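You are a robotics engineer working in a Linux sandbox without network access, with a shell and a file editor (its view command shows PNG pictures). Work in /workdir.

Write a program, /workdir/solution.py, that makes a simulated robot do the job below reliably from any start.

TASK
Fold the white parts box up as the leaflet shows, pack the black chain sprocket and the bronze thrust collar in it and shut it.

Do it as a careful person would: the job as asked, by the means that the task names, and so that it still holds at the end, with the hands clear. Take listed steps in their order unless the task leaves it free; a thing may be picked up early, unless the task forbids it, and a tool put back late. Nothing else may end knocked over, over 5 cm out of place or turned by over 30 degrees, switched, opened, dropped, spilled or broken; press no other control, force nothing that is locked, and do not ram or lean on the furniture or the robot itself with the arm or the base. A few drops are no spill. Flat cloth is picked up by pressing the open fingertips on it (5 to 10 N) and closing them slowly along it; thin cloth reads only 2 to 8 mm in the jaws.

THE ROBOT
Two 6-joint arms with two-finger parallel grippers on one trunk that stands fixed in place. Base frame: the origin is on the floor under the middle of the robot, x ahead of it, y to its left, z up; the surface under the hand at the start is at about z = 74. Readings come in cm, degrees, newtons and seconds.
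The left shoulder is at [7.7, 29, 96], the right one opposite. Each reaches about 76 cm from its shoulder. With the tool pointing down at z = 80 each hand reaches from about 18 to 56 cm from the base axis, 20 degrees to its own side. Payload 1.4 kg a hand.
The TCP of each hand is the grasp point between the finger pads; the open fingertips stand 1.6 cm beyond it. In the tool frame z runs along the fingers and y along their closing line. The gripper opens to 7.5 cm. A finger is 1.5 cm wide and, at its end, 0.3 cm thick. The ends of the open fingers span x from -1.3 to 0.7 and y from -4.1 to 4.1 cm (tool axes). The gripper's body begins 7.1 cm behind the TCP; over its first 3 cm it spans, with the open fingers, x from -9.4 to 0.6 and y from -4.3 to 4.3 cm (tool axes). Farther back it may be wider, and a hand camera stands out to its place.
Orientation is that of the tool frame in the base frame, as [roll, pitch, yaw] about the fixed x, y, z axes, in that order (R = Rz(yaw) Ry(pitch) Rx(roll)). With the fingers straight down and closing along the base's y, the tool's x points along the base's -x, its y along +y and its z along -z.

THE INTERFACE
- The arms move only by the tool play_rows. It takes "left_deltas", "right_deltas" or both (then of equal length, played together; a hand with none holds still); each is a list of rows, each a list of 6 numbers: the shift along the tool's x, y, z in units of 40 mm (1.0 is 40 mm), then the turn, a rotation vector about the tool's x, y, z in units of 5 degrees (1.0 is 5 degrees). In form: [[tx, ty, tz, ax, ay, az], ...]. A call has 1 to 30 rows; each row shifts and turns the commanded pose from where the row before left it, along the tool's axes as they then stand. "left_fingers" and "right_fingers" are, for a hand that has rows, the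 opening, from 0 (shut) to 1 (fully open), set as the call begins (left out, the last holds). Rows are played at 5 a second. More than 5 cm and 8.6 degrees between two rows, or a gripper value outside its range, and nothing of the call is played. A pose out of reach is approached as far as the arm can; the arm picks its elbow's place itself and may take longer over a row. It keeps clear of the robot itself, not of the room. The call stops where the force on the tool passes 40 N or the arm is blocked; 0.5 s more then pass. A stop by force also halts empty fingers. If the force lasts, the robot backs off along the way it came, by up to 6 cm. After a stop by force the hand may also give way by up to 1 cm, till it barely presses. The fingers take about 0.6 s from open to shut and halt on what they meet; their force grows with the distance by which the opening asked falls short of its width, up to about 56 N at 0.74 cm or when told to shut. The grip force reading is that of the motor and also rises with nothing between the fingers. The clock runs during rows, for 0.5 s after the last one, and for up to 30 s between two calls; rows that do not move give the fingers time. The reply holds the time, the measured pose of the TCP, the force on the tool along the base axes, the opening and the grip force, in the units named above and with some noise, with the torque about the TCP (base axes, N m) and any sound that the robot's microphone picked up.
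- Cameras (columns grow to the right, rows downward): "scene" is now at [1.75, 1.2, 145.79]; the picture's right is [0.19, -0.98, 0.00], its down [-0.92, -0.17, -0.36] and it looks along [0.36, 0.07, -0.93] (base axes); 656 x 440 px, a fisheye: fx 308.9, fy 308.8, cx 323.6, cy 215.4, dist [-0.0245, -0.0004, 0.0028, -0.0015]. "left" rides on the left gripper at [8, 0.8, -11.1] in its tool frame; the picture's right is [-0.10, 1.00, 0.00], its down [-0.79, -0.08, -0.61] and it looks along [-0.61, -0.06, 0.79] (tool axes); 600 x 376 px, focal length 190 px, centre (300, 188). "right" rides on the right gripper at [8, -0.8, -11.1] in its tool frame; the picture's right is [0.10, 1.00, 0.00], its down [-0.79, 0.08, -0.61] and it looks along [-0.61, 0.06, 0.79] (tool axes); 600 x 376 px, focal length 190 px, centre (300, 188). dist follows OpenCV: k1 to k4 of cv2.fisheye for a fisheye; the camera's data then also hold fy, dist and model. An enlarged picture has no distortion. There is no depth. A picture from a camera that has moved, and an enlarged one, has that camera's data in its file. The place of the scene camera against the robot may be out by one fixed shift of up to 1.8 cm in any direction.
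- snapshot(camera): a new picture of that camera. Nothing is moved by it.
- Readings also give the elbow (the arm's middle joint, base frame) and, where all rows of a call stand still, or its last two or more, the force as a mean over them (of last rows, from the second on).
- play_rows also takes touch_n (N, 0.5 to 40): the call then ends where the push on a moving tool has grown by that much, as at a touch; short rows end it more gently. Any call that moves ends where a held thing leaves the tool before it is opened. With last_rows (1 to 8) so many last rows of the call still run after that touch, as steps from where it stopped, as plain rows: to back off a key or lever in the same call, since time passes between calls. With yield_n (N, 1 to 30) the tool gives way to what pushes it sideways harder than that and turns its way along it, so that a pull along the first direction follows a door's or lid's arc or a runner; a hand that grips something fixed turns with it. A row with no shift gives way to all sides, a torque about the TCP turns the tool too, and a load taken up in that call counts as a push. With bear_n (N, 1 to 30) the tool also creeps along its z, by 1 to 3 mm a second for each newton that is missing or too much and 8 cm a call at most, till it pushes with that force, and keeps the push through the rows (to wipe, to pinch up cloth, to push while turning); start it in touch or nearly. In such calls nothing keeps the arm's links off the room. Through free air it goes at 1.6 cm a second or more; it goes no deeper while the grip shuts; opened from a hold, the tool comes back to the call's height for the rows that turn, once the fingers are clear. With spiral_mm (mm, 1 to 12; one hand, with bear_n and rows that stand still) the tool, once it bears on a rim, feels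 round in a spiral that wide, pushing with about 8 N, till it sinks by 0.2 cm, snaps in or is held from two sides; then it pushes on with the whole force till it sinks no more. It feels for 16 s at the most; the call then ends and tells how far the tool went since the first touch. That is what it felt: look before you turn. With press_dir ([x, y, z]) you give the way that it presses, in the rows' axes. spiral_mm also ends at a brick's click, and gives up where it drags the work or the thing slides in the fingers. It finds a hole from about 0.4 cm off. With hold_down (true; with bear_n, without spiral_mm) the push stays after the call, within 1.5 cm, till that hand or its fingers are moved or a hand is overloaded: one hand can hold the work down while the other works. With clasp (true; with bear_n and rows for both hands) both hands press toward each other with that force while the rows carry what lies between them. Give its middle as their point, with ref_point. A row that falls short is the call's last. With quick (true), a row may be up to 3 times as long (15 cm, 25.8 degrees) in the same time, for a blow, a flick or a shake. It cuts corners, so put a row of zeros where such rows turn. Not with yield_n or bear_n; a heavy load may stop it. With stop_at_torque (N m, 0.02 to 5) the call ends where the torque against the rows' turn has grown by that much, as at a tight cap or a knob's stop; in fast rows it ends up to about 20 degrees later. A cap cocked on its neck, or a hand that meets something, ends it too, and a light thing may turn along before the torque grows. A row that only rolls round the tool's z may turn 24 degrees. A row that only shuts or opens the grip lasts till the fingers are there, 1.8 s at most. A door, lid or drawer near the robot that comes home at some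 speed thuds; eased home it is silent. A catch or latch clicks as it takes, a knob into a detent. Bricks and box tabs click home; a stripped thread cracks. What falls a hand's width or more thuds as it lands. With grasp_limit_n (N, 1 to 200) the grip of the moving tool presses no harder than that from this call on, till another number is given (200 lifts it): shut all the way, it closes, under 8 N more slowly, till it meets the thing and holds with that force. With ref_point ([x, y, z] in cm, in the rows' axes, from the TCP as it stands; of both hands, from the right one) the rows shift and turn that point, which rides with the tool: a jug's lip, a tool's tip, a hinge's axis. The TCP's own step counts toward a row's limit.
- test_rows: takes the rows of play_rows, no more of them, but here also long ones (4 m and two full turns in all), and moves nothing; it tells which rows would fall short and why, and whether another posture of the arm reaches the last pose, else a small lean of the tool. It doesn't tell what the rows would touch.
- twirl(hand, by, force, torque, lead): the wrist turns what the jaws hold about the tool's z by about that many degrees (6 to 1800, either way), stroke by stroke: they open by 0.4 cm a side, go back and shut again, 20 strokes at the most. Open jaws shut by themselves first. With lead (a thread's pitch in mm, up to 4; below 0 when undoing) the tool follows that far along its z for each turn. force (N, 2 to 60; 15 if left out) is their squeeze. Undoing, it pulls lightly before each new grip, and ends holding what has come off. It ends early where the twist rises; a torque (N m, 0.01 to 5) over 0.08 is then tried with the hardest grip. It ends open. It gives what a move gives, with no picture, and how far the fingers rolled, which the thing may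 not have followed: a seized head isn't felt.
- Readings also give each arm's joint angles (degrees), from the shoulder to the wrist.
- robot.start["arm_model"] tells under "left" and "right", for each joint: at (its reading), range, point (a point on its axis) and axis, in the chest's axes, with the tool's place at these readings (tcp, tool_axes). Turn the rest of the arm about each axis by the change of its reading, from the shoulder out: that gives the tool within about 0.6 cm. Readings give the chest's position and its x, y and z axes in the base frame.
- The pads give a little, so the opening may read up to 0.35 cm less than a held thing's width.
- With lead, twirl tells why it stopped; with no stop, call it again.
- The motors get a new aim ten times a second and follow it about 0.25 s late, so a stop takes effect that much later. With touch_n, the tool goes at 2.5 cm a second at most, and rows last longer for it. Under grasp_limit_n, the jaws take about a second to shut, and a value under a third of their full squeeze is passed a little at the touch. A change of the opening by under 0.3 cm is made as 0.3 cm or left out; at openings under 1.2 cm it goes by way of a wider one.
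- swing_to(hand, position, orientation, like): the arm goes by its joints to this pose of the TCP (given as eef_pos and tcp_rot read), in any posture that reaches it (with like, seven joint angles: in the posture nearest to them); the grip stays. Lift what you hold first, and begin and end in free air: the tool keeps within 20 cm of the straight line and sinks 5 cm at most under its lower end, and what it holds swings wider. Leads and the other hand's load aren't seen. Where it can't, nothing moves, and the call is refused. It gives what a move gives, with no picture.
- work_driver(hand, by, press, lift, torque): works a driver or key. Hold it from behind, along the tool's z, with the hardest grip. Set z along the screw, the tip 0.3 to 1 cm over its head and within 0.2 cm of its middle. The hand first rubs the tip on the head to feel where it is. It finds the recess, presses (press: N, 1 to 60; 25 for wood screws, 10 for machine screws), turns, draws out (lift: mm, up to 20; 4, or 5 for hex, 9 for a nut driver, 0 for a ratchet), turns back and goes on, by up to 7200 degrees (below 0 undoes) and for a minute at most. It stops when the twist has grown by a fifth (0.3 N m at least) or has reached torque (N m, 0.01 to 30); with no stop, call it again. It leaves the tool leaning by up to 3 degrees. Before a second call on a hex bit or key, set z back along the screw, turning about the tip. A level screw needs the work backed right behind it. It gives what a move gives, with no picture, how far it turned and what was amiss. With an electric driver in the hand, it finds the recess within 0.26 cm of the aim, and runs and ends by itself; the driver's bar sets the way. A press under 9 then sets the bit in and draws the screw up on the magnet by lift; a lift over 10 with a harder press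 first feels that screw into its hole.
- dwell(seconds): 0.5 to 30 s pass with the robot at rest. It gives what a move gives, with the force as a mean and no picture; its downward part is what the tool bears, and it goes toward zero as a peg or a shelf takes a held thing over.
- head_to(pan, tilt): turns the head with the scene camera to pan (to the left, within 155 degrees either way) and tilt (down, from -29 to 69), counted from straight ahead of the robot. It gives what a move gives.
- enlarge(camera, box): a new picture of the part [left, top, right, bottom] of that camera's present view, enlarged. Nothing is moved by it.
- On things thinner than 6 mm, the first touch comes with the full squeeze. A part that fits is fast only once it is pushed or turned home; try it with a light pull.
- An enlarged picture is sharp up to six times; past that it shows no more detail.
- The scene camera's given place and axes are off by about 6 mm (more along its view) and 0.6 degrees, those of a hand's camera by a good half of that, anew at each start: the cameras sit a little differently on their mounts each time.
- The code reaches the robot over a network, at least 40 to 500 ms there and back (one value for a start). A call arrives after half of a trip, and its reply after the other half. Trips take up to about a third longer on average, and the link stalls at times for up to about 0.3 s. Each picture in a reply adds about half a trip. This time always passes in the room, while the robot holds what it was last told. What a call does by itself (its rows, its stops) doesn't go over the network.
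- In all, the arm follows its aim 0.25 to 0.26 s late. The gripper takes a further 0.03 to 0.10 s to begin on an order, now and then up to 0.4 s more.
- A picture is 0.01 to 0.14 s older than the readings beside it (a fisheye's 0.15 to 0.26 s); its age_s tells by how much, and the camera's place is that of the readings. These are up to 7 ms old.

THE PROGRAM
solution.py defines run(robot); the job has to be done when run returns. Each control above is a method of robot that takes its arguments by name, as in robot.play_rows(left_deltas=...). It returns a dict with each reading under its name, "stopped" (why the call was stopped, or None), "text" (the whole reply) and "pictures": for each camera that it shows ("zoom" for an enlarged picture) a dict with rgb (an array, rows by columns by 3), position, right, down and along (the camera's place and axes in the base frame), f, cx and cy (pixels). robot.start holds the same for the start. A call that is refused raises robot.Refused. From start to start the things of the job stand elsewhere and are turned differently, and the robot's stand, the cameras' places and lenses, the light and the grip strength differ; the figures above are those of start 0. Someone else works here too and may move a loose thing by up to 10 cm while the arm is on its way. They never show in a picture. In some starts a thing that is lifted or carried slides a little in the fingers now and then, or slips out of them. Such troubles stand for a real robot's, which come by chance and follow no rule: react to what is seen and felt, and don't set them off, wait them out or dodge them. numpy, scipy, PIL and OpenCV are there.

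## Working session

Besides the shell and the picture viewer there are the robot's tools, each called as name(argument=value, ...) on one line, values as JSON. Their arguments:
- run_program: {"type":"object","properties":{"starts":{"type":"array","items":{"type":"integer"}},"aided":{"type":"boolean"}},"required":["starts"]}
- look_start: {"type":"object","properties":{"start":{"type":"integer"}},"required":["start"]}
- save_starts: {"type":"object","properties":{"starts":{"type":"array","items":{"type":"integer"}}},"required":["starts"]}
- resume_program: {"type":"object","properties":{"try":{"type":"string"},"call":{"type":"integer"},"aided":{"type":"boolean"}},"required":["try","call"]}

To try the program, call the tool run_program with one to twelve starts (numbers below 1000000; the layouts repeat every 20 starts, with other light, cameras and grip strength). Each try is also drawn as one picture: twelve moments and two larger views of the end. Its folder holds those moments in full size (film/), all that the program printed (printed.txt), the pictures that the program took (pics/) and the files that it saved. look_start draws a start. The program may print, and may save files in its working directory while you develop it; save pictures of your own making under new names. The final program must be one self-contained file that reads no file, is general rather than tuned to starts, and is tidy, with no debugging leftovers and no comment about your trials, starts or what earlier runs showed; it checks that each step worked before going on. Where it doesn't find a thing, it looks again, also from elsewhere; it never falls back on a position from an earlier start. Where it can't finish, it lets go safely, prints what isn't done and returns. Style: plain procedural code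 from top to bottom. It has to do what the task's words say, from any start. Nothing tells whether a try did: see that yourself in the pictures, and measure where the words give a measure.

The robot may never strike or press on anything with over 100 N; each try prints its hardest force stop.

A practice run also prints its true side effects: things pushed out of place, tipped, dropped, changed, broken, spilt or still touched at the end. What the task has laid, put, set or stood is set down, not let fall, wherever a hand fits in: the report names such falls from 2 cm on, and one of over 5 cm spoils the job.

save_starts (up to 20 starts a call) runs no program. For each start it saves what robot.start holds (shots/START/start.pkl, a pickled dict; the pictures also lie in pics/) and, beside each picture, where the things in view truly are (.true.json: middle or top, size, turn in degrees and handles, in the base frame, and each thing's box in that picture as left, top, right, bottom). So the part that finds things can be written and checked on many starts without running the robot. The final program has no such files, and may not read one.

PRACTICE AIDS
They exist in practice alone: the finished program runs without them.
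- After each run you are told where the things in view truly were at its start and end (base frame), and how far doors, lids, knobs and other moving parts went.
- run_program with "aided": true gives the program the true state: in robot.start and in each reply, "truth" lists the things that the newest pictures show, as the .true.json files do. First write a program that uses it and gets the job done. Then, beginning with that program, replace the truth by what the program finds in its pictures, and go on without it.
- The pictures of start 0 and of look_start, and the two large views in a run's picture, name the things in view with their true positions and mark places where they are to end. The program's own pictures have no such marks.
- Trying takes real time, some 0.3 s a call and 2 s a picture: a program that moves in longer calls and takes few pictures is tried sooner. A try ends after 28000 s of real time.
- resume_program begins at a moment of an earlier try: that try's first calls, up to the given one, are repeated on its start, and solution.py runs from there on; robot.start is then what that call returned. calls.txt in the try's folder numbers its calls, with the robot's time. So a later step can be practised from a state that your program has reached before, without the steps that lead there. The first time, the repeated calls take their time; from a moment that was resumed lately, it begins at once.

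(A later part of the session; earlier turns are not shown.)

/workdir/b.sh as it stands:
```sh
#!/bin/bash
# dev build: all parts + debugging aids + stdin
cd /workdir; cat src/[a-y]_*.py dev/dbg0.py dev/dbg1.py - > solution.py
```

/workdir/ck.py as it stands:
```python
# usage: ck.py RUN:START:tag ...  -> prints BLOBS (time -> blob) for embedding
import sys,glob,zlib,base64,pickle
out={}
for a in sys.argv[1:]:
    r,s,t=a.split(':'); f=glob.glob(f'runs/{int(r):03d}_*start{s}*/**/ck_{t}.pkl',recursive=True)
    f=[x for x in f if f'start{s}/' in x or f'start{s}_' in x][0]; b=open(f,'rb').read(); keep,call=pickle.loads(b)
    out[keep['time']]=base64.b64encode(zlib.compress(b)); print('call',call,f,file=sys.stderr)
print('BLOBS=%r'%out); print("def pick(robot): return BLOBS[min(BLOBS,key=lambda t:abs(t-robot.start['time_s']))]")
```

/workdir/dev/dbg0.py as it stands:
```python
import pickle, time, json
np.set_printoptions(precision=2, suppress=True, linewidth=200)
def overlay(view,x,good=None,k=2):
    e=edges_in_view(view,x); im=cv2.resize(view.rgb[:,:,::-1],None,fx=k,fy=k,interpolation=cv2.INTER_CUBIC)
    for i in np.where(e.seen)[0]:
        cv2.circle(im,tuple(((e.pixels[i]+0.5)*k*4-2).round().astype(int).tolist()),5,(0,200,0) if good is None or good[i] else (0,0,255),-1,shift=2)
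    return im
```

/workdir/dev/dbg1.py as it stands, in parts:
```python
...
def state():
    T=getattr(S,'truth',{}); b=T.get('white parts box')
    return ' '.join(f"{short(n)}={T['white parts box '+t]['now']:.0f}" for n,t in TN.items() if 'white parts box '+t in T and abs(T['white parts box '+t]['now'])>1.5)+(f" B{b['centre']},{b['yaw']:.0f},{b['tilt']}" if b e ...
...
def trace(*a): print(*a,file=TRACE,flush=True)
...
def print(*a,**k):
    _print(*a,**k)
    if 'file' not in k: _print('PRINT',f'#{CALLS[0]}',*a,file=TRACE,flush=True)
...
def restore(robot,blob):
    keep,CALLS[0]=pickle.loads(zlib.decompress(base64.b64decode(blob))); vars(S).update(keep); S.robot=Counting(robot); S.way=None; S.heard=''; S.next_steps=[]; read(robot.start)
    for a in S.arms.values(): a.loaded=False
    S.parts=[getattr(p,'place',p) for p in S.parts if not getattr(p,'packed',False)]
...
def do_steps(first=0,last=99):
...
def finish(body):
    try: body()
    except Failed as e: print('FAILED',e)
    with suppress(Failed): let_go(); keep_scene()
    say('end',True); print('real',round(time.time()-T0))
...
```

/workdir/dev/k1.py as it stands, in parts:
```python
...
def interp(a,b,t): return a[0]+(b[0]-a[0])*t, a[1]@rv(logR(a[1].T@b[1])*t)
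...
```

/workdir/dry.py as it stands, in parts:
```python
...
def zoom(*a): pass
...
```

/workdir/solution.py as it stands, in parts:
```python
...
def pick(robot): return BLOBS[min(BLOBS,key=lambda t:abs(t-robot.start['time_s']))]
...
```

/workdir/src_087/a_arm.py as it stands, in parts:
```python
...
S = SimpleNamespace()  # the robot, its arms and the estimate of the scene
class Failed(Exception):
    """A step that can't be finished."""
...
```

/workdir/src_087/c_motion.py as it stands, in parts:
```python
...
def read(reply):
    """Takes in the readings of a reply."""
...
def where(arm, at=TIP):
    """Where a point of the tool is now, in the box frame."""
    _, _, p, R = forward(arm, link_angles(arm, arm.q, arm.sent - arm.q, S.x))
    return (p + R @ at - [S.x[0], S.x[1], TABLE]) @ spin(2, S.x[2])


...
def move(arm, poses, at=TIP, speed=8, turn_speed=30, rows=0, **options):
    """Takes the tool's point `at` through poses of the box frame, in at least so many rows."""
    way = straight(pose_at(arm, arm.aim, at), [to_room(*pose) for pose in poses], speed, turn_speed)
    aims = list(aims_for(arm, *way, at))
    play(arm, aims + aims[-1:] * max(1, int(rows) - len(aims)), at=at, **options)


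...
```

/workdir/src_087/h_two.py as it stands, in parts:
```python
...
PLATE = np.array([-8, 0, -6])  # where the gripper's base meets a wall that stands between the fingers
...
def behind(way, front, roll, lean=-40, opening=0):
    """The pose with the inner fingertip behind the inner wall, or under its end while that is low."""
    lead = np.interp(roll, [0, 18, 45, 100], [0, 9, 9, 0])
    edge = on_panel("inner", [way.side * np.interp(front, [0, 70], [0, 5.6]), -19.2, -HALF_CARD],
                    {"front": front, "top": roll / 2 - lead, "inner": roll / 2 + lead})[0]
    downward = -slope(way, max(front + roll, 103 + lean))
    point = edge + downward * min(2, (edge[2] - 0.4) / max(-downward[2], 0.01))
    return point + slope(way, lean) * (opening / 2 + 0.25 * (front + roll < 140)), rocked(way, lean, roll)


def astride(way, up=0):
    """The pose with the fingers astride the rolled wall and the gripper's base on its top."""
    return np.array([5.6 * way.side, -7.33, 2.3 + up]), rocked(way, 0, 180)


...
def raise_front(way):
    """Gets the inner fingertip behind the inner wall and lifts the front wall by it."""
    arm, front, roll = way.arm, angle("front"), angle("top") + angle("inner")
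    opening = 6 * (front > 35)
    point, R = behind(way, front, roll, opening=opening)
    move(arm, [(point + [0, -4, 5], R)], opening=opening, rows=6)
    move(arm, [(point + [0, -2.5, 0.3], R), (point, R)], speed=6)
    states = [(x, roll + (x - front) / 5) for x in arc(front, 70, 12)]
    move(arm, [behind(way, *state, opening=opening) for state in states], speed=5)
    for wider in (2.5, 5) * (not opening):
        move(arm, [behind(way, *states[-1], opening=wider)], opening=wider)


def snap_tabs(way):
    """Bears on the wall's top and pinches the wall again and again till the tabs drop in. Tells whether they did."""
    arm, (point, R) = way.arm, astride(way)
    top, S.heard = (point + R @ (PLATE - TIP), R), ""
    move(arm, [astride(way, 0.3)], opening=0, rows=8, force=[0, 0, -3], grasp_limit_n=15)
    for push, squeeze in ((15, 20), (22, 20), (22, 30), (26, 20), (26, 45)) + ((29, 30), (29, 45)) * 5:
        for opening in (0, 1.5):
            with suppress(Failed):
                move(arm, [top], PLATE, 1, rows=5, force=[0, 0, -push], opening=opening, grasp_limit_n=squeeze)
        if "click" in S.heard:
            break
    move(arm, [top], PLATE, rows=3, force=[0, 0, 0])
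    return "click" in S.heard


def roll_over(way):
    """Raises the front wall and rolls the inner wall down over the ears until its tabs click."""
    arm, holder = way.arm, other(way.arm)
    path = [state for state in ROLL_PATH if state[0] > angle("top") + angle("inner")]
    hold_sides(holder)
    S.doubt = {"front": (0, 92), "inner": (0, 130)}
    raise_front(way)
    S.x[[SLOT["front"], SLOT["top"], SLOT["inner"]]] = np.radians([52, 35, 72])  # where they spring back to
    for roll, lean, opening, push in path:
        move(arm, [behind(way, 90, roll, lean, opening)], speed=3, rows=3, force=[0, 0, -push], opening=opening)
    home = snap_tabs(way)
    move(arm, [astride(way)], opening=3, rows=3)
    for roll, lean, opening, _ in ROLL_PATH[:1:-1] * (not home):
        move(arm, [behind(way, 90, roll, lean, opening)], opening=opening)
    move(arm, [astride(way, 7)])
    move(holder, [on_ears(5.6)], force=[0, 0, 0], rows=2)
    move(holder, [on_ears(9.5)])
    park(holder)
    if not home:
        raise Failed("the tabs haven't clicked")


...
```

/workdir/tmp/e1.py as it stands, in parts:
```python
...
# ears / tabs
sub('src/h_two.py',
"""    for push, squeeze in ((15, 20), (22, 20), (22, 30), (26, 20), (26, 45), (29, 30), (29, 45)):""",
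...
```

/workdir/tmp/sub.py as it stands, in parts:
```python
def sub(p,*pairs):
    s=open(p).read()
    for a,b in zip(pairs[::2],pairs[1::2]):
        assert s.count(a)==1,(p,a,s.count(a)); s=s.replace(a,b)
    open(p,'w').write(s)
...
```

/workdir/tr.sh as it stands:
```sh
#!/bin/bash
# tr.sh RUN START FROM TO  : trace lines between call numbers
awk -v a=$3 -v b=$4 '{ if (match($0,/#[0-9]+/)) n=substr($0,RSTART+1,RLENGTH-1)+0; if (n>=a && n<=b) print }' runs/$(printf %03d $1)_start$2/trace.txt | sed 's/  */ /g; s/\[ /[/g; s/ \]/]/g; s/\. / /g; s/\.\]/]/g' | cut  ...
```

```bash
cd /workdir; for d in runs/087_start4[0-9] runs/087_start5* runs/083_start2[1-5]; do echo -n "${d:5} "; grep -h "raise_front:8\|raise_front:10\|roll_over:9" $d/trace.txt | head -5 | sed 's/  */ /g; s/\[ /[/g; s/\. / /g; s/\.\]/]/g' | sed -E 's/.* d (\[[^]]*\]) F (\[[^]]*\]).*/\1\2/' | tr '\n' ' '; echo; done
```

```text
087_start40 [-0.1 -0.8 -0.3][1 -2 -2] [0.1 -0.8 -0 ][0 0 3] [-0.1 -0.6 -0 ][-0 -1 3] [-0.2 -0.6 0 ][-3 -5 3] [-0.3 -0.8 0.1][-4 -3 3] 
087_start41 [-0.1 -0.6 -0.4][1 -2 -2] [-0.5 -0.5 -0.4][-0 -1 2] [-0.6 -0.4 -0.3][0 0 3] [-0.4 -0.6 -0.3][-4 -6 3] [-0.4 -0.6 0 ][-4 -4 5] 
087_start42 [-0.1 -0.5 -0.3][5 -2 -1] [0.1 -0.5 -0.2][1 0 1] [0 -0.4 -0.2][-1 -0 2] [-0 -0.5 -0.2][-3 -5 3] [0.1 -0.8 -0.1][-4 -4 5] 
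087_start43 [-0.1 -0.7 -0.1][4 -1 -1] [-0.2 -0.5 -0.1][0 -0 2] [-0.3 -0.4 0.1][1 0 3] [-0.2 -0.8 -0.1][-3 -5 3] [-0.2 -0.6 -0 ][-3 -5 4] 
087_start44 [-0.1 -0.5 -0.5][1 -3 -2] [0 -0.4 -0.5][-0 -1 3] [0 -0.2 -0.5][0 -0 3] [-0.2 -0.7 -0.4][-4 -6 3] [-0.4 -0.6 -0.2][-5 -4 4] 
087_start45 [0 -0.5 -0.2][5 -1 -1] [0.1 -0.5 -0.1][-0 -1 3] [0.1 -0.4 -0.1][0 -0 2] [-0 -0.5 -0.1][-3 -5 3] [0.1 -0.6 0 ][-3 -6 3] 
087_start46 [-0 -0.6 -0.3][5 -2 -1] [-0.2 -0.3 -0.2][0 -0 3] [-0.4 -0.3 -0.1][-0 0 3] [-0.4 -0.7 -0.3][-4 -5 4] [-0.4 -0.5 -0.1][-3 -5 4] 
087_start47 [0 -0.3 -0.2][0 -2 -2] [0 -0.5 -0.4][-0 -1 3] [0.1 -0.6 -0.4][-1 1 2] [-0.1 -0.6 -0.4][-3 -8 2] [-0.2 -0.7 -0.2][-5 -4 4] 
087_start48 [0.1 -0.5 -0.3][6 -2 -2] [0.4 -0.6 -0.5][0 -1 4] [0.4 -0.3 -0.3][0 1 3] [0.2 -0.7 -0.2][-2 -5 2] [0.1 -1.2 -0.2][-4 -5 5] 
087_start49 [-0.2 -1 -0.7][-1 -4 -1] [-0.4 -0.6 -0.5][-1 -1 2] [-0.5 -0.4 -0.3][-0 -1 3] [-0.5 -1.3 -0.5][-3 -11 4] [-1.1 -1.7 -0.3][-4 -8 6] 
087_start50 [0.2 -0.5 -0.3][4 -0 -1] [0.3 -0.6 -0.4][-0 -1 3] [0.2 -0.4 -0.4][0 0 3] [0.1 -0.6 -0.1][-3 -5 2] [0.1 -0.7 -0 ][-3 -4 3] 
087_start58 [0 -0.8 -0 ][-4 -4 -1] [0.2 -0.5 -0.1][-0 -1 3] [0.2 -0.4 -0.1][-0 -0 2] [0.4 -0.8 -0.1][-1 -4 3] [0.4 -0.8 0.1][3 -3 4] 
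083_start21 [-0.3 -0.8 -0.4][-0 -3 -3] [-0.3 -0.7 -0.1][-0 -0 2] [-0.4 -0.6 -0.1][1 -0 3] [-0.1 -0.6 0 ][-2 -5 3] [-0.2 -0.7 -0 ][-4 -5 5] 
083_start22 [-0.3 -0.7 -0.5][4 -1 -1] [-0.1 -0.6 -0.3][-1 -0 3] [-0.1 -0.3 -0.2][-1 -1 2] [0.1 -0.7 -0.3][-3 -5 3] [0.1 -0.6 -0.2][-4 -5 2] 
083_start23 [0.2 -0.4 -0.3][4 -3 -2] [-0.1 -0.2 -0.3][-0 0 3] [-0.1 -0.1 -0.2][-0 -1 3] [-0.2 -0.7 -0.4][-4 -6 3] [-0.2 -0.6 -0.2][-3 -5 3] 
083_start25 [-0 -0.4 -0.4][5 -1 -1] [0 -0.4 -0.3][0 -0 3] [0.1 -0.3 -0.2][0 -0 3] [0 -0.4 -0.1][-4 -5 2] [0.1 -0.5 -0 ][-3 -4 4] 
```

```bash
cd /workdir; export OMP_NUM_THREADS=1; python3 - <<'E'
import sys; sys.path.insert(0,'tmp')
from sub import *
sub('src/h_two.py','''    point = edge + downward * min(2, (edge[2] - 0.4) / max(-downward[2], 0.01))
''','''    depth = np.interp(front + roll, [60, 90, 150, 185], [2, 1.3, 1.3, 2])  # less while the push lifts the box's front
    point = edge + downward * min(depth, (edge[2] - 0.7) / max(-downward[2], 0.01))
''','[(point + [0, -2.5, 0.3], R), (point, R)]','[(point + [0, -2.5, 0.8], R), (point, R)]',
'''    move(arm, [top], PLATE, rows=3, force=[0, 0, 0])
''','''    move(arm, [top], PLATE, rows=3, force=[0, 0, 0])
    move(arm, [astride(way)], opening=3, rows=3)
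''','''    home = snap_tabs(way)
    move(arm, [astride(way)], opening=3, rows=3)
''','''    home = where(arm)[2] < 4.6 and snap_tabs(way)  # a hand that stays higher hasn't got astride the wall
''','''        move(arm, [behind(way, 90, roll, lean, opening)], opening=opening)
''','''        move(arm, [behind(way, 90, roll, lean, opening)], opening=opening, force=[0, 0, 0])
''')
E
(python3 ck.py 87:49:7; echo "RETRY=True; AIDED=False"; cat <<'E'
def run(robot):
    def body():
        restore(robot,pick(robot)); do_steps(7,8)
    finish(body)
E
) | ./b.sh
```

```text
call 316 runs/087_start49/ck_7.pkl
```

resume_program(try="087_start49", call=316, aided=true)

```text
start 49: the program ran to its end; ended at 840 s after 82 calls; force stops 0; side effects: none; picture: runs/091_start49/film.png
truly, at the start (base frame, cm): white parts box middle [32.4, 17.6, 74.1], turned 30.0 degrees; black chain sprocket middle [61.4, -4.3, 74.8], turned 59.0 degrees; white parts box inside top [32.4, 17.7, 74.3], turned 30.0 degrees; bronze thrust collar middle [49.8, -3.9, 74.8], turned 116.0 degrees; white parts box back wall middle [27.2, 26.5, 74.1], turned to -0.0 degrees (shut 90.0, open 0.0); white parts box right back ear middle [36.2, 31.7, 74.1], turned to 0.0 degrees (shut 90.0, open 0.0); white parts box right side middle [41.4, 22.8, 74.1], turned to -0.0 degrees (shut 90.0, open 0.0); white parts box left front ear middle [28.7, 3.4, 74.1], turned to -0.0 degrees (shut 90.0, open 0.0); white parts box left back ear middle [18.3, 21.1, 74.1], turned to 0.0 degrees (shut 90.0, open 0.0); white parts box left side middle [23.5, 12.3, 74.1], turned to -0.0 degrees (shut 90.0, open 0.0); white parts box lid middle [22.2, 35.1, 74.1], turned to -0.0 degrees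 (shut 90.0, open 0.0); white parts box inner wall middle [40.8, 3.3, 74.1], turned to -0.0 degrees (shut 90.0, open 0.0); white parts box front wall middle [37.7, 8.6, 74.1], turned to -0.0 degrees (shut 90.0, open 0.0); white parts box right lid wing middle [30.0, 40.1, 74.1], turned to 0.0 degrees (shut 90.0, open 0.0); white parts box wall top middle [39.3, 5.9, 74.1], turned to -0.0 degrees (shut 90.0, open 0.0); white parts box right front ear middle [46.6, 14.0, 74.1], turned to -0.0 degrees (shut 90.0, open 0.0)
truly, at the end (base frame, cm): white parts box middle [36.9, 6.1, 74.1], turned -13.0 degrees; black chain sprocket middle [36.3, -27.9, 74.8], turned 36.0 degrees; white parts box inside top [37.0, 6.2, 74.3], turned -13.0 degrees; bronze thrust collar middle [51.6, -20.2, 74.8], turned 96.0 degrees; white parts box left lid wing middle [32.5, 28.3, 74.2], turned to 0.0 degrees (shut 90.0, open 0.0); white parts box lid flap middle [43.6, 35.1, 74.2], turned to 0.0 degrees (shut 90.0, open 0.0); white parts box lid middle [41.5, 25.9, 74.2], turned to -0.0 degrees (shut 90.0, open 0.0); white parts box left back ear middle [34.0, 14.5, 77.0], turned to 85.3 degrees (shut 90.0, open 0.0); white parts box back wall middle [39.3, 16.2, 74.2], turned to 0.0 degrees (shut 90.0, open 0.0); white parts box left side middle [29.4, 7.8, 76.9], turned to 88.7 degrees (shut 90.0, open 0.0); white parts box right back ear middle [43.3, 12.4, 77.0], turned to 85.3 degrees (shut 90.0, open 0.0); white parts box right lid wing middle [50.6, 24.1, 74.2], turned to 0.1 degrees (shut 90.0, open 0.0); white parts box wall top middle [35.3, -1.1, 79.7], turned to 81.1 degrees (shut 90.0, open 0.0); white parts box front wall middle [35.2, -1.4, 76.9], turned to 89.5 degrees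 (shut 90.0, open 0.0); white parts box right front ear middle [40.0, -2.2, 77.0], turned to 89.6 degrees (shut 90.0, open 0.0); white parts box left front ear middle [30.7, 0.0, 77.0], turned to 89.6 degrees (shut 90.0, open 0.0)
truly, parts that move: white parts box back wall turns from 90 (shut) to 0 (open) degrees: -0 at the start, -0 to 6.6 on the way, 0 at the end; white parts box right back ear turns from 90 (shut) to 0 (open) degrees: 0 at the start, 0 to 90.3 on the way, 85.3 at the end; white parts box right side turns from 90 (shut) to 0 (open) degrees: -0 at the start, -0 to 89.9 on the way, 88.7 at the end; white parts box left front ear turns from 90 (shut) to 0 (open) degrees: -0 at the start, -0 to 114.2 on the way, 89.6 at the end; white parts box left back ear turns from 90 (shut) to 0 (open) degrees: 0 at the start, 0 to 93.4 on the way, 85.3 at the end; white parts box left side turns from 90 (shut) to 0 (open) degrees: -0 at the start, -0 to 88.9 on the way, 88.7 at the end; white parts box lid turns from 90 (shut) to 0 (open) degrees: -0 at the start, -0.1 to -0 on the way, -0 at the end; white parts box inner wall turns from 90 (shut) to 0 (open) degrees: -0 at the start, -0 to 121.9 on the way, 98.1 at the end
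the tabs haven't clicked; trying again
840 #398 end front=90 top=81 s-=89 e--=90 e-+=85 e+-=90 e++=85 B[36.9, 6.1, 74.1],-13,0
real 172
```

```bash
cd /workdir; ./tr.sh 91 49 334 398 190 | grep -v "park\|travel\|touch_down" | cut -c1-175
```

```text
#334 hold_sides:6 l [-0 5.6 5.4] d [-0.5 0 0] F [-1 2 15] op 5.12 g 0 inner=20 s-=84 e--=85 e-+=84 s+=81 e+-=86 e++=84 B[37.1, 5.6, 74.1],-11,0
#335 raise_front:5 r [-0 -22.4 5.5] d [-0.3 -0.1 -0.2] F [0 1 3] op 0.00 g 40 inner=20 s-=84 e--=85 e-+=84 s+=81 e+-=86 e++=84 B[37.1, 5.6, 74.1],-11,0
#336 raise_front:6 r [-0 -18.5 0.5] d [-0 0 -0] F [-3 -2 3] op 0.00 g 40 inner=20 s-=84 e--=85 e-+=84 s+=81 e+-=86 e++=84 B[37.1, 5.6, 74.1],-11,0
#337 raise_front:8 r [-5.6 -9 9.8] d [-0.4 -0.9 -0.6] F [-2 -6 2] op 0.00 g 39 front=62 top=6 inner=28 back=7 s-=84 e--=85 e-+=92 s+=81 e+-=86 e++=90 B[37.1, 5.6, 75.0],-12,7
#338 raise_front:10 r [-5.6 -9.9 9] d [-0.4 -0.7 -0.6] F [-1 -1 3] op 2.48 g 0 front=66 top=4 inner=26 back=6 s-=84 e--=86 e-+=92 s+=81 e+-=86 e++=90 B[37.1, 5.6, 75.0],-12,6
#339 raise_front:10 r [-5.6 -10.9 8.2] d [-0.3 -0.4 -0.3] F [-0 -0 3] op 4.99 g 0 front=68 top=4 inner=26 back=6 s-=84 e--=86 e-+=91 s+=81 e+-=86 e++=90 B[37.1, 5.6, 75.0],-12
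#340 roll_over:9 r [-5.6 -6.9 7.5] d [-0.4 -1.1 -0.3] F [-3 -10 4] op 4.96 g 0 front=92 top=12 inner=33 back=6 s-=84 e--=114 e-+=91 s+=81 e+-=104 e++=90 B[37.1, 5.6, 74.9],-12
#341 roll_over:9 r [-5.6 -5.9 5.9] d [-0.6 -0.8 -0.1] F [-3 -6 4] op 5.55 g 0 front=92 top=25 inner=43 s-=84 e--=112 e-+=92 s+=82 e+-=103 e++=89 B[37.0, 6.1, 74.1],-13,0
#342 roll_over:9 r [-5.6 -6.3 4.3] d [-0.5 0 0.6] F [-4 -4 6] op 5.98 g 1 front=92 top=44 inner=45 s-=84 e--=108 e-+=92 s+=82 e+-=102 e++=89 B[37.0, 6.1, 74.1],-13,0
#343 roll_over:9 r [-5.6 -6.6 3.4] d [-0.3 0.5 1.4] F [-1 -5 10] op 5.70 g 2 front=92 top=40 inner=54 s-=85 e--=107 e-+=92 s+=82 e+-=102 e++=89 B[37.0, 6.1, 74.1],-13,0
#344 roll_over:9 r [-5.6 -6.9 3] d [-0.2 0.8 1.9] F [-2 -5 10] op 5.24 g 2 front=92 top=37 inner=62 s-=85 e--=108 e-+=92 s+=82 e+-=100 e++=89 B[37.0, 6.1, 74.1],-13,0
#345 roll_over:9 r [-5.6 -7 2.9] d [-0.2 1 2] F [-2 -4 11] op 4.68 g 1 front=91 top=34 inner=73 s-=85 e--=102 e-+=92 s+=83 e+-=98 e++=89 B[37.0, 6.1, 74.1],-13,0
#346 roll_over:9 r [-5.6 -7 2.8] d [-0.3 1.3 1.9] F [-2 -3 10] op 3.60 g 2 front=91 top=32 inner=86 s-=86 e--=100 e-+=92 s+=84 e+-=95 e++=89 B[37.0, 6.1, 74.1],-13,0
#347 roll_over:12 r [-5.6 -7 2.8] d [-0.3 1 1.5] F [-3 -3 4] op 3.56 g 0 front=89 top=37 inner=93 s-=86 e--=89 e-+=92 s+=84 e+-=90 e++=89 B[37.0, 6.1, 74.1],-13,0
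#348 roll_over:12 r [-5.6 -7 2.9] d [-0.4 1 0.7] F [4 5 0] op 4.59 g 0 front=88 top=36 inner=96 s-=86 e--=89 e-+=92 s+=84 e+-=89 e++=89 B[37.0, 6.1, 74.1],-13,0
#349 roll_over:12 r [-5.6 -6.9 3] d [-0.4 0.7 0.5] F [3 5 -2] op 5.21 g 1 front=88 top=35 inner=93 s-=86 e--=89 e-+=92 s+=84 e+-=89 e++=89 B[37.0, 6.1, 74.1],-13,0
#350 roll_over:12 r [-5.6 -6.6 3.4] d [-0.5 0.3 0.4] F [2 4 -0] op 5.83 g 1 front=86 top=34 inner=86 s-=86 e--=89 e-+=92 s+=84 e+-=89 e++=89 B[37.0, 6.1, 74.1],-13,0
#351 roll_over:12 r [-5.6 -6.3 4.3] d [-0.5 -0.1 0.2] F [2 3 -2] op 6.11 g 0 front=78 top=31 inner=78 s-=86 e--=88 e-+=92 s+=84 e+-=88 e++=89 B[37.0, 6.1, 74.1],-13,0
#352 roll_over:13 r [-5.6 -7.4 9.3] d [-0 0.1 0.2] F [-4 -6 0] op 6.11 g 0 front=52 top=20 inner=51 s-=86 e--=86 e-+=93 s+=84 e+-=86 e++=90 B[37.0, 6.1, 74.2],-13,0
#353 roll_over:14 l [-0 5.6 5.6] d [-0.5 -0.4 0.1] F [0 1 -2] op 5.21 g 0 front=52 top=20 inner=51 s-=85 e--=86 e-+=93 s+=83 e+-=86 e++=90 B[37.0, 6.1, 74.2],-13,0
#354 roll_over:15 l [-0 5.6 9.5] d [-0 -0.4 0.5] F [0 -1 -3] op 5.21 g 0 front=52 top=20 inner=51 s-=75 e--=86 e-+=86 s+=75 e+-=86 e++=86 B[37.0, 6.1, 74.2],-13,0
PRINT #355 the tabs haven't clicked; trying again
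== 764 #358 let_go front=52 top=20 inner=51 s-=75 e-+=86 e+-=86 e++=86 B[37.0, 6.1, 74.2],-13,0
 look 4 #360 s ok=True 231/0.85 dpose [-2.2 0] -0.2 {'front': -2.6, 'top': 15.0, 'inner': -13.4} 9.3s front=52 top=20 inner=51 s-=75 e-+=86 e+-=86 e++=86 B[37.0, 6.1, 74.2],-1
 look 5 #364 r ok=True 190/0.88 dpose [-2.2 0] -0.2 {'top': 15.0, 'inner': -16.0} 0.8s front=52 top=20 inner=51 s-=75 e--=86 e-+=86 s+=75 e+-=86 e++=86 B[37.0, 6.1, 74.2],-13,
 look 6 #367 l ok=True 153/0.93 dpose [-2.2 0] -0.2 {'top': 15.0, 'inner': -16.1} 0.1s front=52 top=20 inner=51 s-=75 e--=86 e-+=86 s+=75 e+-=86 e++=86 B[37.0, 6.1, 74.2],-13,
#370 hold_sides:6 l [-0 5.6 6] d [-0.4 -0.1 -0.1] F [-0 1 16] op 6.57 g 0 front=52 top=20 inner=51 s-=78 e--=86 e-+=86 s+=78 e+-=86 e++=86 B[37.0, 6.1, 74.1],-13,0
#371 hold_sides:6 l [-0 5.6 5.7] d [-0.4 -0 -0.1] F [1 1 15] op 5.77 g 0 front=52 top=20 inner=51 s-=82 e--=86 e-+=85 s+=81 e+-=86 e++=86 B[37.0, 6.1, 74.1],-13,0
#372 hold_sides:6 l [-0 5.6 5.4] d [-0.3 0 -0.1] F [0 2 16] op 5.08 g 0 front=52 top=20 inner=51 s-=86 e--=86 e-+=84 s+=83 e+-=86 e++=85 B[37.0, 6.1, 74.1],-13,0
#373 raise_front:5 r [-4.2 -15.6 11.6] d [-0 0.1 -0] F [4 3 -0] op 6.01 g 0 front=52 top=20 inner=51 s-=86 e--=86 e-+=85 s+=83 e+-=86 e++=86 B[37.0, 6.1, 74.1],-13,0
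#374 raise_front:6 r [-4.2 -11.7 6.6] d [-0.1 0 0] F [-2 -4 2] op 6.01 g 0 front=53 top=21 inner=56 s-=86 e--=86 e-+=85 s+=83 e+-=86 e++=86 B[37.0, 6.1, 74.1],-13,0
#375 raise_front:8 r [-5.6 -8.5 6.6] d [0.1 0.1 0.1] F [-2 -4 2] op 6.01 g 0 front=69 top=23 inner=59 s-=86 e--=87 e-+=85 s+=83 e+-=86 e++=86 B[37.0, 6.1, 74.1],-13,0
#376 roll_over:9 r [-5.6 -6.3 4.3] d [0.1 -0.2 -0] F [-3 -3 4] op 6.01 g 0 front=82 top=30 inner=78 s-=86 e--=89 e-+=85 s+=83 e+-=90 e++=86 B[37.0, 6.1, 74.1],-13,0
#377 roll_over:9 r [-5.6 -6.6 3.4] d [0.2 0.7 0.5] F [-3 -3 5] op 5.74 g 1 front=90 top=28 inner=80 s-=87 e--=90 e-+=85 s+=84 e+-=101 e++=86 B[37.0, 6.1, 74.1],-13,0
#378 roll_over:9 r [-5.6 -6.9 3] d [0.2 0.1 -0.3] F [-2 -2 4] op 5.33 g 0 front=88 top=38 inner=98 s-=87 e--=89 e-+=85 s+=86 e+-=89 e++=86 B[37.0, 6.1, 74.1],-13,0
#379 roll_over:9 r [-5.6 -7 2.9] d [0.3 0.1 -0.2] F [-4 -3 6] op 4.65 g 1 front=90 top=39 inner=104 s-=87 e--=90 e-+=85 s+=86 e+-=91 e++=86 B[37.0, 6.1, 74.1],-13,0
#380 roll_over:9 r [-5.6 -7 2.8] d [0.4 0.4 -0.1] F [-4 -4 4] op 3.66 g 0 front=90 top=40 inner=106 s-=87 e--=90 e-+=85 s+=86 e+-=91 e++=86 B[37.0, 6.1, 74.1],-13,0
#381 snap_tabs:4 r [-5.6 -7.4 2.6] d [0.4 0.3 0.1] F [-1 -2 3] op 1.71 g 7 front=90 top=44 inner=121 s-=88 e--=90 e-+=85 s+=87 e+-=90 e++=86 B[37.0, 6.1, 74.1],-13,0
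#382 snap_tabs:8 r [4.8 -7.4 6] d [0.3 0.2 0.1] F [0 -1 17] op 0.96 g 17 front=90 top=56 inner=122 s-=88 e--=90 e-+=85 s+=88 e+-=90 e++=85 B[37.0, 6.1, 74.1],-13,0
 >> right hand out of reach, approached as far as the arm can: row 1 (row 1: the arm can't take that pose from this posture; short by 0.0 cm and 7.0 degrees)
SHORT ROW
#383 snap_tabs:8 r [4.8 -7.4 6] d [0.5 0 0.6] F [1 1 2] op 1.55 g 0 front=90 top=57 inner=118 s-=88 e--=90 e-+=85 s+=88 e+-=90 e++=85 B[37.0, 6.1, 74.1],-13,0
#384 snap_tabs:8 r [4.8 -7.4 6] d [0 -0.5 -0.2] F [6 3 22] op 0.93 g 32 front=90 top=59 inner=120 s-=88 e--=90 e-+=85 s+=88 e+-=90 e++=85 B[37.0, 6.1, 74.1],-13,0
#385 snap_tabs:8 r [4.8 -7.4 6] d [0 -0.6 -0.3] F [1 -1 24] op 1.52 g 0 front=90 top=69 inner=109 s-=88 e--=90 e-+=85 s+=88 e+-=90 e++=85 B[37.0, 6.1, 74.1],-13,0
#386 snap_tabs:8 r [4.8 -7.4 6] d [0.1 -0.3 -0.2] F [3 -1 24] op 0.96 g 31 front=90 top=70 inner=110 s-=89 e--=90 e-+=85 s+=88 e+-=90 e++=85 B[37.0, 6.0, 74.1],-13,0
 >> heard: click, click
#387 snap_tabs:8 r [4.8 -7.4 6] d [0.1 -0.5 -0.4] F [-1 -2 23] op 1.55 g 0 front=90 top=81 inner=98 s-=89 e--=90 e-+=85 s+=89 e+-=90 e++=85 B[37.0, 6.1, 74.1],-13,0
#388 snap_tabs:11 r [4.8 -7.4 6] d [0.2 -0.5 0.2] F [4 2 3] op 1.55 g 0 front=90 top=81 inner=98 s-=89 e--=90 e-+=85 s+=89 e+-=90 e++=85 B[37.0, 6.1, 74.1],-13,0
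#389 snap_tabs:12 r [-5.6 -7.4 2.3] d [0.6 -0.3 -0.7] F [3 2 4] op 3.01 g 0 front=90 top=81 inner=98 s-=89 e--=90 e-+=85 s+=89 e+-=90 e++=85 B[37.0, 6.1, 74.1],-13,0
#390 roll_over:13 r [-5.6 -7.4 9.3] d [-0.3 -1.4 -0.2] F [2 1 -3] op 3.04 g 0 front=90 top=81 inner=98 s-=89 e--=90 e-+=85 s+=89 e+-=90 e++=85 B[37.0, 6.1, 74.1],-13,0
#391 roll_over:14 l [-0 5.6 5.6] d [-0.3 -0.2 -0.1] F [2 1 -2] op 5.18 g 0 front=90 top=81 inner=98 s-=89 e--=90 e-+=85 s+=89 e+-=90 e++=85 B[36.9, 6.1, 74.1],-13,0
#392 roll_over:15 l [-0 5.6 9.5] d [0.2 -0.2 0.1] F [-0 1 -2] op 5.18 g 0 front=90 top=81 inner=98 s-=89 e--=90 e-+=85 s+=89 e+-=90 e++=85 B[36.9, 6.1, 74.1],-13,0
== 833 #393 roll_front front=90 top=81 inner=98 s-=89 e--=90 e-+=85 s+=89 e+-=90 e++=85 B[36.9, 6.1, 74.1],-13,0
== 833 #393 CHECKPOINT 8 front=90 top=81 inner=98 s-=89 e--=90 e-+=85 s+=89 e+-=90 e++=85 B[36.9, 6.1, 74.1],-13,0
== 839 #396 let_go front=90 top=81 inner=98 s-=89 e-+=85 e+-=90 e++=85 B[36.9, 6.1, 74.1],-13,0
== 840 #398 end front=90 top=81 s-=89 e--=90 e-+=85 e+-=90 e++=85 B[36.9, 6.1, 74.1],-13,0
PRINT #398 840 #398 end front=90 top=81 s-=89 e--=90 e-+=85 e+-=90 e++=85 B[36.9, 6.1, 74.1],-13,0
PRINT #398 real 172
```

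```bash
cd /workdir; export OMP_NUM_THREADS=1; (python3 ck.py 87:49:7; echo "FIRST=7; RETRY=False; AIDED=False"; cat <<'E'
_play2=play; N=[0]
def play(arm,aims,**k):
    _play2(arm,aims,**k)
    f=sys._getframe(2)
    if f.f_code.co_name in('raise_front','roll_over'):
        N[0]+=1
        if N[0] in (3,6): S.robot.snapshot(camera='left'); S.robot.snapshot(camera='right'); zoom((0,-4,3),90); print(state())
        if N[0]==6: raise Failed('stop')
def run(robot):
    restore(robot,pick(robot))
    try: do_steps(7,8)
    except Failed as e: print(e)
E
) | ./b.sh
```

```text
call 316 runs/087_start49/ck_7.pkl
```

resume_program(try="087_start49", call=316, aided=true)

```text
start 49: the program ran to its end; ended at 738 s after 31 calls; force stops 0; side effects: order box inner is still touched; order box right back ear is still touched; order box left back ear is still touched; picture: runs/092_start49/film.png
truly, at the start (base frame, cm): white parts box middle [32.4, 17.6, 74.1], turned 30.0 degrees; black chain sprocket middle [61.4, -4.3, 74.8], turned 59.0 degrees; white parts box inside top [32.4, 17.7, 74.3], turned 30.0 degrees; bronze thrust collar middle [49.8, -3.9, 74.8], turned 116.0 degrees; white parts box back wall middle [27.2, 26.5, 74.1], turned to -0.0 degrees (shut 90.0, open 0.0); white parts box right back ear middle [36.2, 31.7, 74.1], turned to 0.0 degrees (shut 90.0, open 0.0); white parts box right side middle [41.4, 22.8, 74.1], turned to -0.0 degrees (shut 90.0, open 0.0); white parts box left front ear middle [28.7, 3.4, 74.1], turned to -0.0 degrees (shut 90.0, open 0.0); white parts box left back ear middle [18.3, 21.1, 74.1], turned to 0.0 degrees (shut 90.0, open 0.0); white parts box left side middle [23.5, 12.3,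 74.1], turned to -0.0 degrees (shut 90.0, open 0.0); white parts box lid middle [22.2, 35.1, 74.1], turned to -0.0 degrees (shut 90.0, open 0.0); white parts box inner wall middle [40.8, 3.3, 74.1], turned to -0.0 degrees (shut 90.0, open 0.0); white parts box front wall middle [37.7, 8.6, 74.1], turned to -0.0 degrees (shut 90.0, open 0.0); white parts box right lid wing middle [30.0, 40.1, 74.1], turned to 0.0 degrees (shut 90.0, open 0.0); white parts box wall top middle [39.3, 5.9, 74.1], turned to -0.0 degrees (shut 90.0, open 0.0); white parts box right front ear middle [46.6, 14.0, 74.1], turned to -0.0 degrees (shut 90.0, open 0.0)
truly, at the end (base frame, cm): white parts box middle [37.2, 5.6, 74.8], turned -12.0 degrees; black chain sprocket middle [36.3, -27.9, 74.8], turned 36.0 degrees; white parts box inside top [37.2, 5.8, 75.0], turned -12.0 degrees; bronze thrust collar middle [51.6, -20.2, 74.8], turned 96.0 degrees; white parts box left front ear middle [30.9, 0.7, 78.4], turned to 107.9 degrees (shut 90.0, open 0.0); white parts box left back ear middle [33.8, 14.0, 77.2], turned to 90.9 degrees (shut 90.0, open 0.0); white parts box wall top middle [35.7, -1.1, 81.3], turned to 11.2 degrees (shut 90.0, open 0.0); white parts box right back ear middle [43.8, 11.9, 77.3], turned to 89.8 degrees (shut 90.0, open 0.0); white parts box front wall middle [35.6, -1.5, 78.3], turned to 91.7 degrees (shut 90.0, open 0.0); white parts box inner wall middle [36.2, 1.1, 83.3], turned to 33.6 degrees (shut 90.0, open 0.0); white parts box back wall middle [39.3, 15.8, 74.1], turned to 5.1 degrees (shut 90.0, open 0.0); white parts box left side middle [29.5, 7.5, 77.6], turned to 84.7 degrees (shut 90.0, open 0.0); white parts box right side middle [45.1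, 4.2, 77.6], turned to 81.4 degrees (shut 90.0, open 0.0); white parts box right front ear middle [40.9, -1.8, 78.6], turned to 100.2 degrees (shut 90.0, open 0.0); white parts box lid middle [41.4, 25.5, 74.1], turned to -0.0 degrees (shut 90.0, open 0.0); white parts box left lid wing middle [32.3, 27.7, 74.2], turned to 0.1 degrees (shut 90.0, open 0.0)
truly, parts that move: white parts box back wall turns from 90 (shut) to 0 (open) degrees: -0 at the start, -0 to 6.6 on the way, 5.1 at the end; white parts box right back ear turns from 90 (shut) to 0 (open) degrees: 0 at the start, 0 to 90.4 on the way, 89.8 at the end; white parts box right side turns from 90 (shut) to 0 (open) degrees: -0 at the start, -0 to 90 on the way, 81.4 at the end; white parts box left front ear turns from 90 (shut) to 0 (open) degrees: -0 at the start, -0 to 107.9 on the way, 107.9 at the end; white parts box left back ear turns from 90 (shut) to 0 (open) degrees: 0 at the start, 0 to 91.5 on the way, 90.9 at the end; white parts box left side turns from 90 (shut) to 0 (open) degrees: -0 at the start, -0 to 84.8 on the way, 84.7 at the end; white parts box lid turns from 90 (shut) to 0 (open) degrees: -0 at the start, -0 to -0 on the way, -0 at the end; white parts box inner wall turns from 90 (shut) to 0 (open) degrees: -0 at the start, -0 to 33.6 on the way, 33.6 at the end
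front=62 top=5 inner=28 back=6 s-=85 e--=85 e-+=91 s+=81 e+-=86 e++=90 B[37.2, 5.6, 75.0],-12,6
front=92 top=11 inner=34 back=5 s-=85 e--=108 e-+=91 s+=81 e+-=100 e++=90 B[37.2, 5.6, 74.8],-12,5
stop
```

```bash
cd /workdir; python3 - <<'E'
import cv2,numpy as np,glob
f=sorted(glob.glob('runs/092_start49/pics/*.png')); f=[x for x in f if 'scene' not in x][-6:]; print(f)
ims=[cv2.imread(x) for x in f]; ims=[cv2.resize(i,(600,376)) if i.shape[1]==600 else cv2.resize(i,(376,376)) for i in ims]
cv2.imwrite('tmp/a.png',np.vstack([np.hstack(ims[:3]),np.hstack(ims[3:])]))
E
```

```text
['runs/092_start49/pics/390_left.png', 'runs/092_start49/pics/391_right.png', 'runs/092_start49/pics/393_zoom.png', 'runs/092_start49/pics/397_left.png', 'runs/092_start49/pics/398_right.png', 'runs/092_start49/pics/399_zoom.png']
```

View /workdir/tmp/a.png

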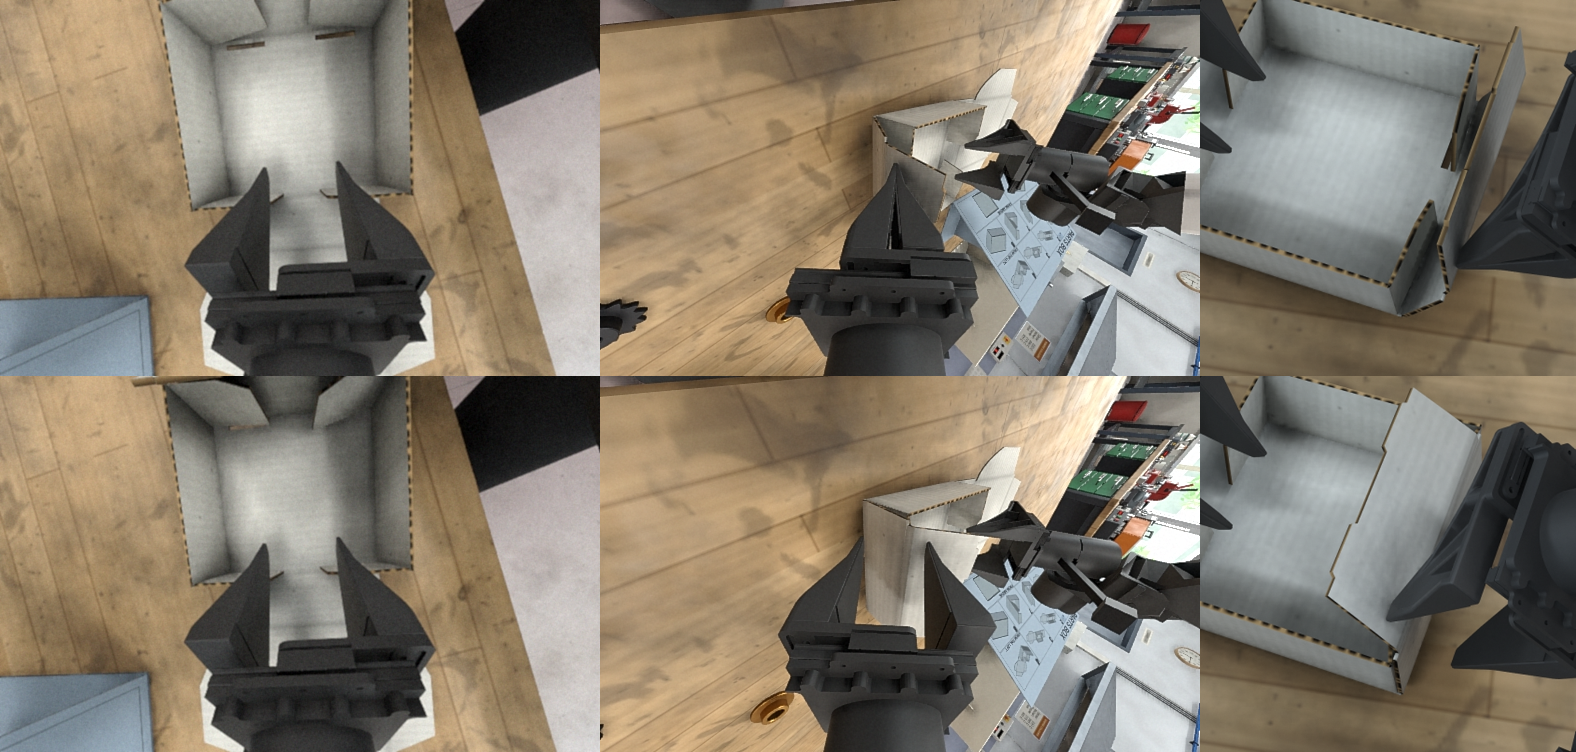

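```bash
cd /workdir; python3 - <<'E'
import re,glob
for d in sorted(glob.glob('runs/08[237]_start*')):
    L=open(d+'/trace.txt').read().split('\n'); i=[k for k,l in enumerate(L) if 'hold_sides' in l]
    if not i: continue
    g=lambda l:'/'.join((re.search(r' '+re.escape(n)+r'=(-?\d+)',l) or [0,'--'])[1] for n in('s-','s+'))
    print(d[7:],[g(L[k]) for k in range(i[0]-2,i[0]+3)],re.search(r' d (\[[^\]]*\])',L[i[0]+2]).group(1),end=' | ' if int(d[-1])%2 else '\n')
E
```

```text
2_start18 ['78/75', '79/81', '80/82', '84/86', '86/88'] [ 0.6 -0.  -0.4]
2_start19 ['75/80', '81/80', '82/80', '85/84', '88/86'] [ 0.  -0.1 -0.3] | 2_start20 ['77/76', '82/77', '83/78', '87/82', '90/85'] [-0.2 -0.3  0.1]
2_start21 ['75/80', '80/80', '82/81', '86/84', '89/87'] [-0.4 -0.4 -0.1] | 2_start22 ['75/76', '78/76', '80/78', '85/81', '88/84'] [-0.2 -0.2 -0. ]
2_start24 ['75/81', '80/81', '81/82', '85/84', '88/86'] [-0.3 -0.3 -0. ]
2_start26 ['76/76', '80/76', '83/78', '86/81', '90/84'] [-0.4 -0.  -0.1]
2_start29 ['75/75', '75/76', '79/78', '84/81', '87/83'] [-0.5 -0.3 -0. ] | 2_start30 ['76/81', '79/81', '81/82', '85/86', '88/88'] [-0.1  0.6 -0.1]
2_start33 ['76/80', '81/80', '82/81', '86/84', '89/87'] [-0.2  0.3 -0.1] | 2_start35 ['76/76', '79/76', '81/77', '85/80', '89/83'] [-0.6  0.2 -0. ] | 3_start21 ['79/78', '82/78', '84/79', '88/81', '91/83'] [-0.7 -0.2 -0.1] | 3_start22 ['78/79', '83/79', '87/80', '91/82', '92/79'] [-0.8  0.2 -0.1]
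3_start23 ['77/79', '78/83', '80/83', '84/85', '87/87'] [-0.2 -0.3 -0.2] | 3_start25 ['79/79', '84/78', '86/80', '89/84', '91/87'] [ 0.1 -0.1 -0.1] | 3_start27 ['75/79', '79/79', '81/80', '84/84', '87/87'] [-0.1 -0.2 -0.1] | 3_start28 ['77/76', '77/77', '80/78', '84/80', '88/82'] [-0.5 -0.1  0.1]
3_start31 ['78/79', '79/82', '82/83', '86/86', '89/88'] [-0.3 -0.2 -0.3] | 3_start32 ['80/79', '80/80', '83/80', '88/83', '91/85'] [-0.5  0.1 -0. ]
3_start34 ['76/76', '81/76', '82/78', '86/82', '89/85'] [-0.2  0.  -0.2]
3_start36 ['79/78', '82/78', '86/79', '90/82', '92/78'] [-0.8  0.3  0. ]
3_start37 ['76/78', '76/79', '79/80', '83/83', '87/85'] [-0.5  0.2 -0.1] | 3_start38 ['77/76', '77/77', '78/79', '81/83', '84/86'] [ 0.6 -0.3 -0.4]
7_start40 ['79/80', '80/80', '81/81', '85/83', '88/86'] [-0.1  0.2 -0. ]
7_start41 ['75/78', '77/79', '79/80', '83/82', '86/85'] [-0.3 -0.4 -0.1] | 7_start42 ['78/78', '78/78', '81/79', '86/82', '89/85'] [-0.3  0.2  0. ]
7_start43 ['76/78', '77/79', '79/80', '83/82', '87/84'] [-0.4  0.1 -0.1] | 7_start44 ['77/79', '80/79', '82/81', '86/84', '89/86'] [-0.2 -0.1 -0. ]
7_start45 ['80/80', '81/80', '83/81', '86/84', '89/87'] [-0.  -0.1 -0.1] | 7_start46 ['75/77', '79/77', '80/79', '84/82', '87/85'] [-0.2 -0.2 -0.2]
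7_start47 ['76/79', '78/79', '80/81', '84/84', '87/87'] [-0.3 -0.2 -0.1] | 7_start48 ['79/78', '79/78', '82/79', '86/82', '89/84'] [-0.7 -0.1 -0.1]
7_start49 ['75/75', '76/75', '78/76', '81/79', '84/81'] [-0.4  0.1 -0. ] | 7_start50 ['78/80', '79/80', '82/81', '86/84', '89/87'] [-0.3  0.2 -0.2]
7_start58 ['78/78', '79/78', '80/81', '84/84', '86/87'] [ 0.3  0.  -0.3]
```

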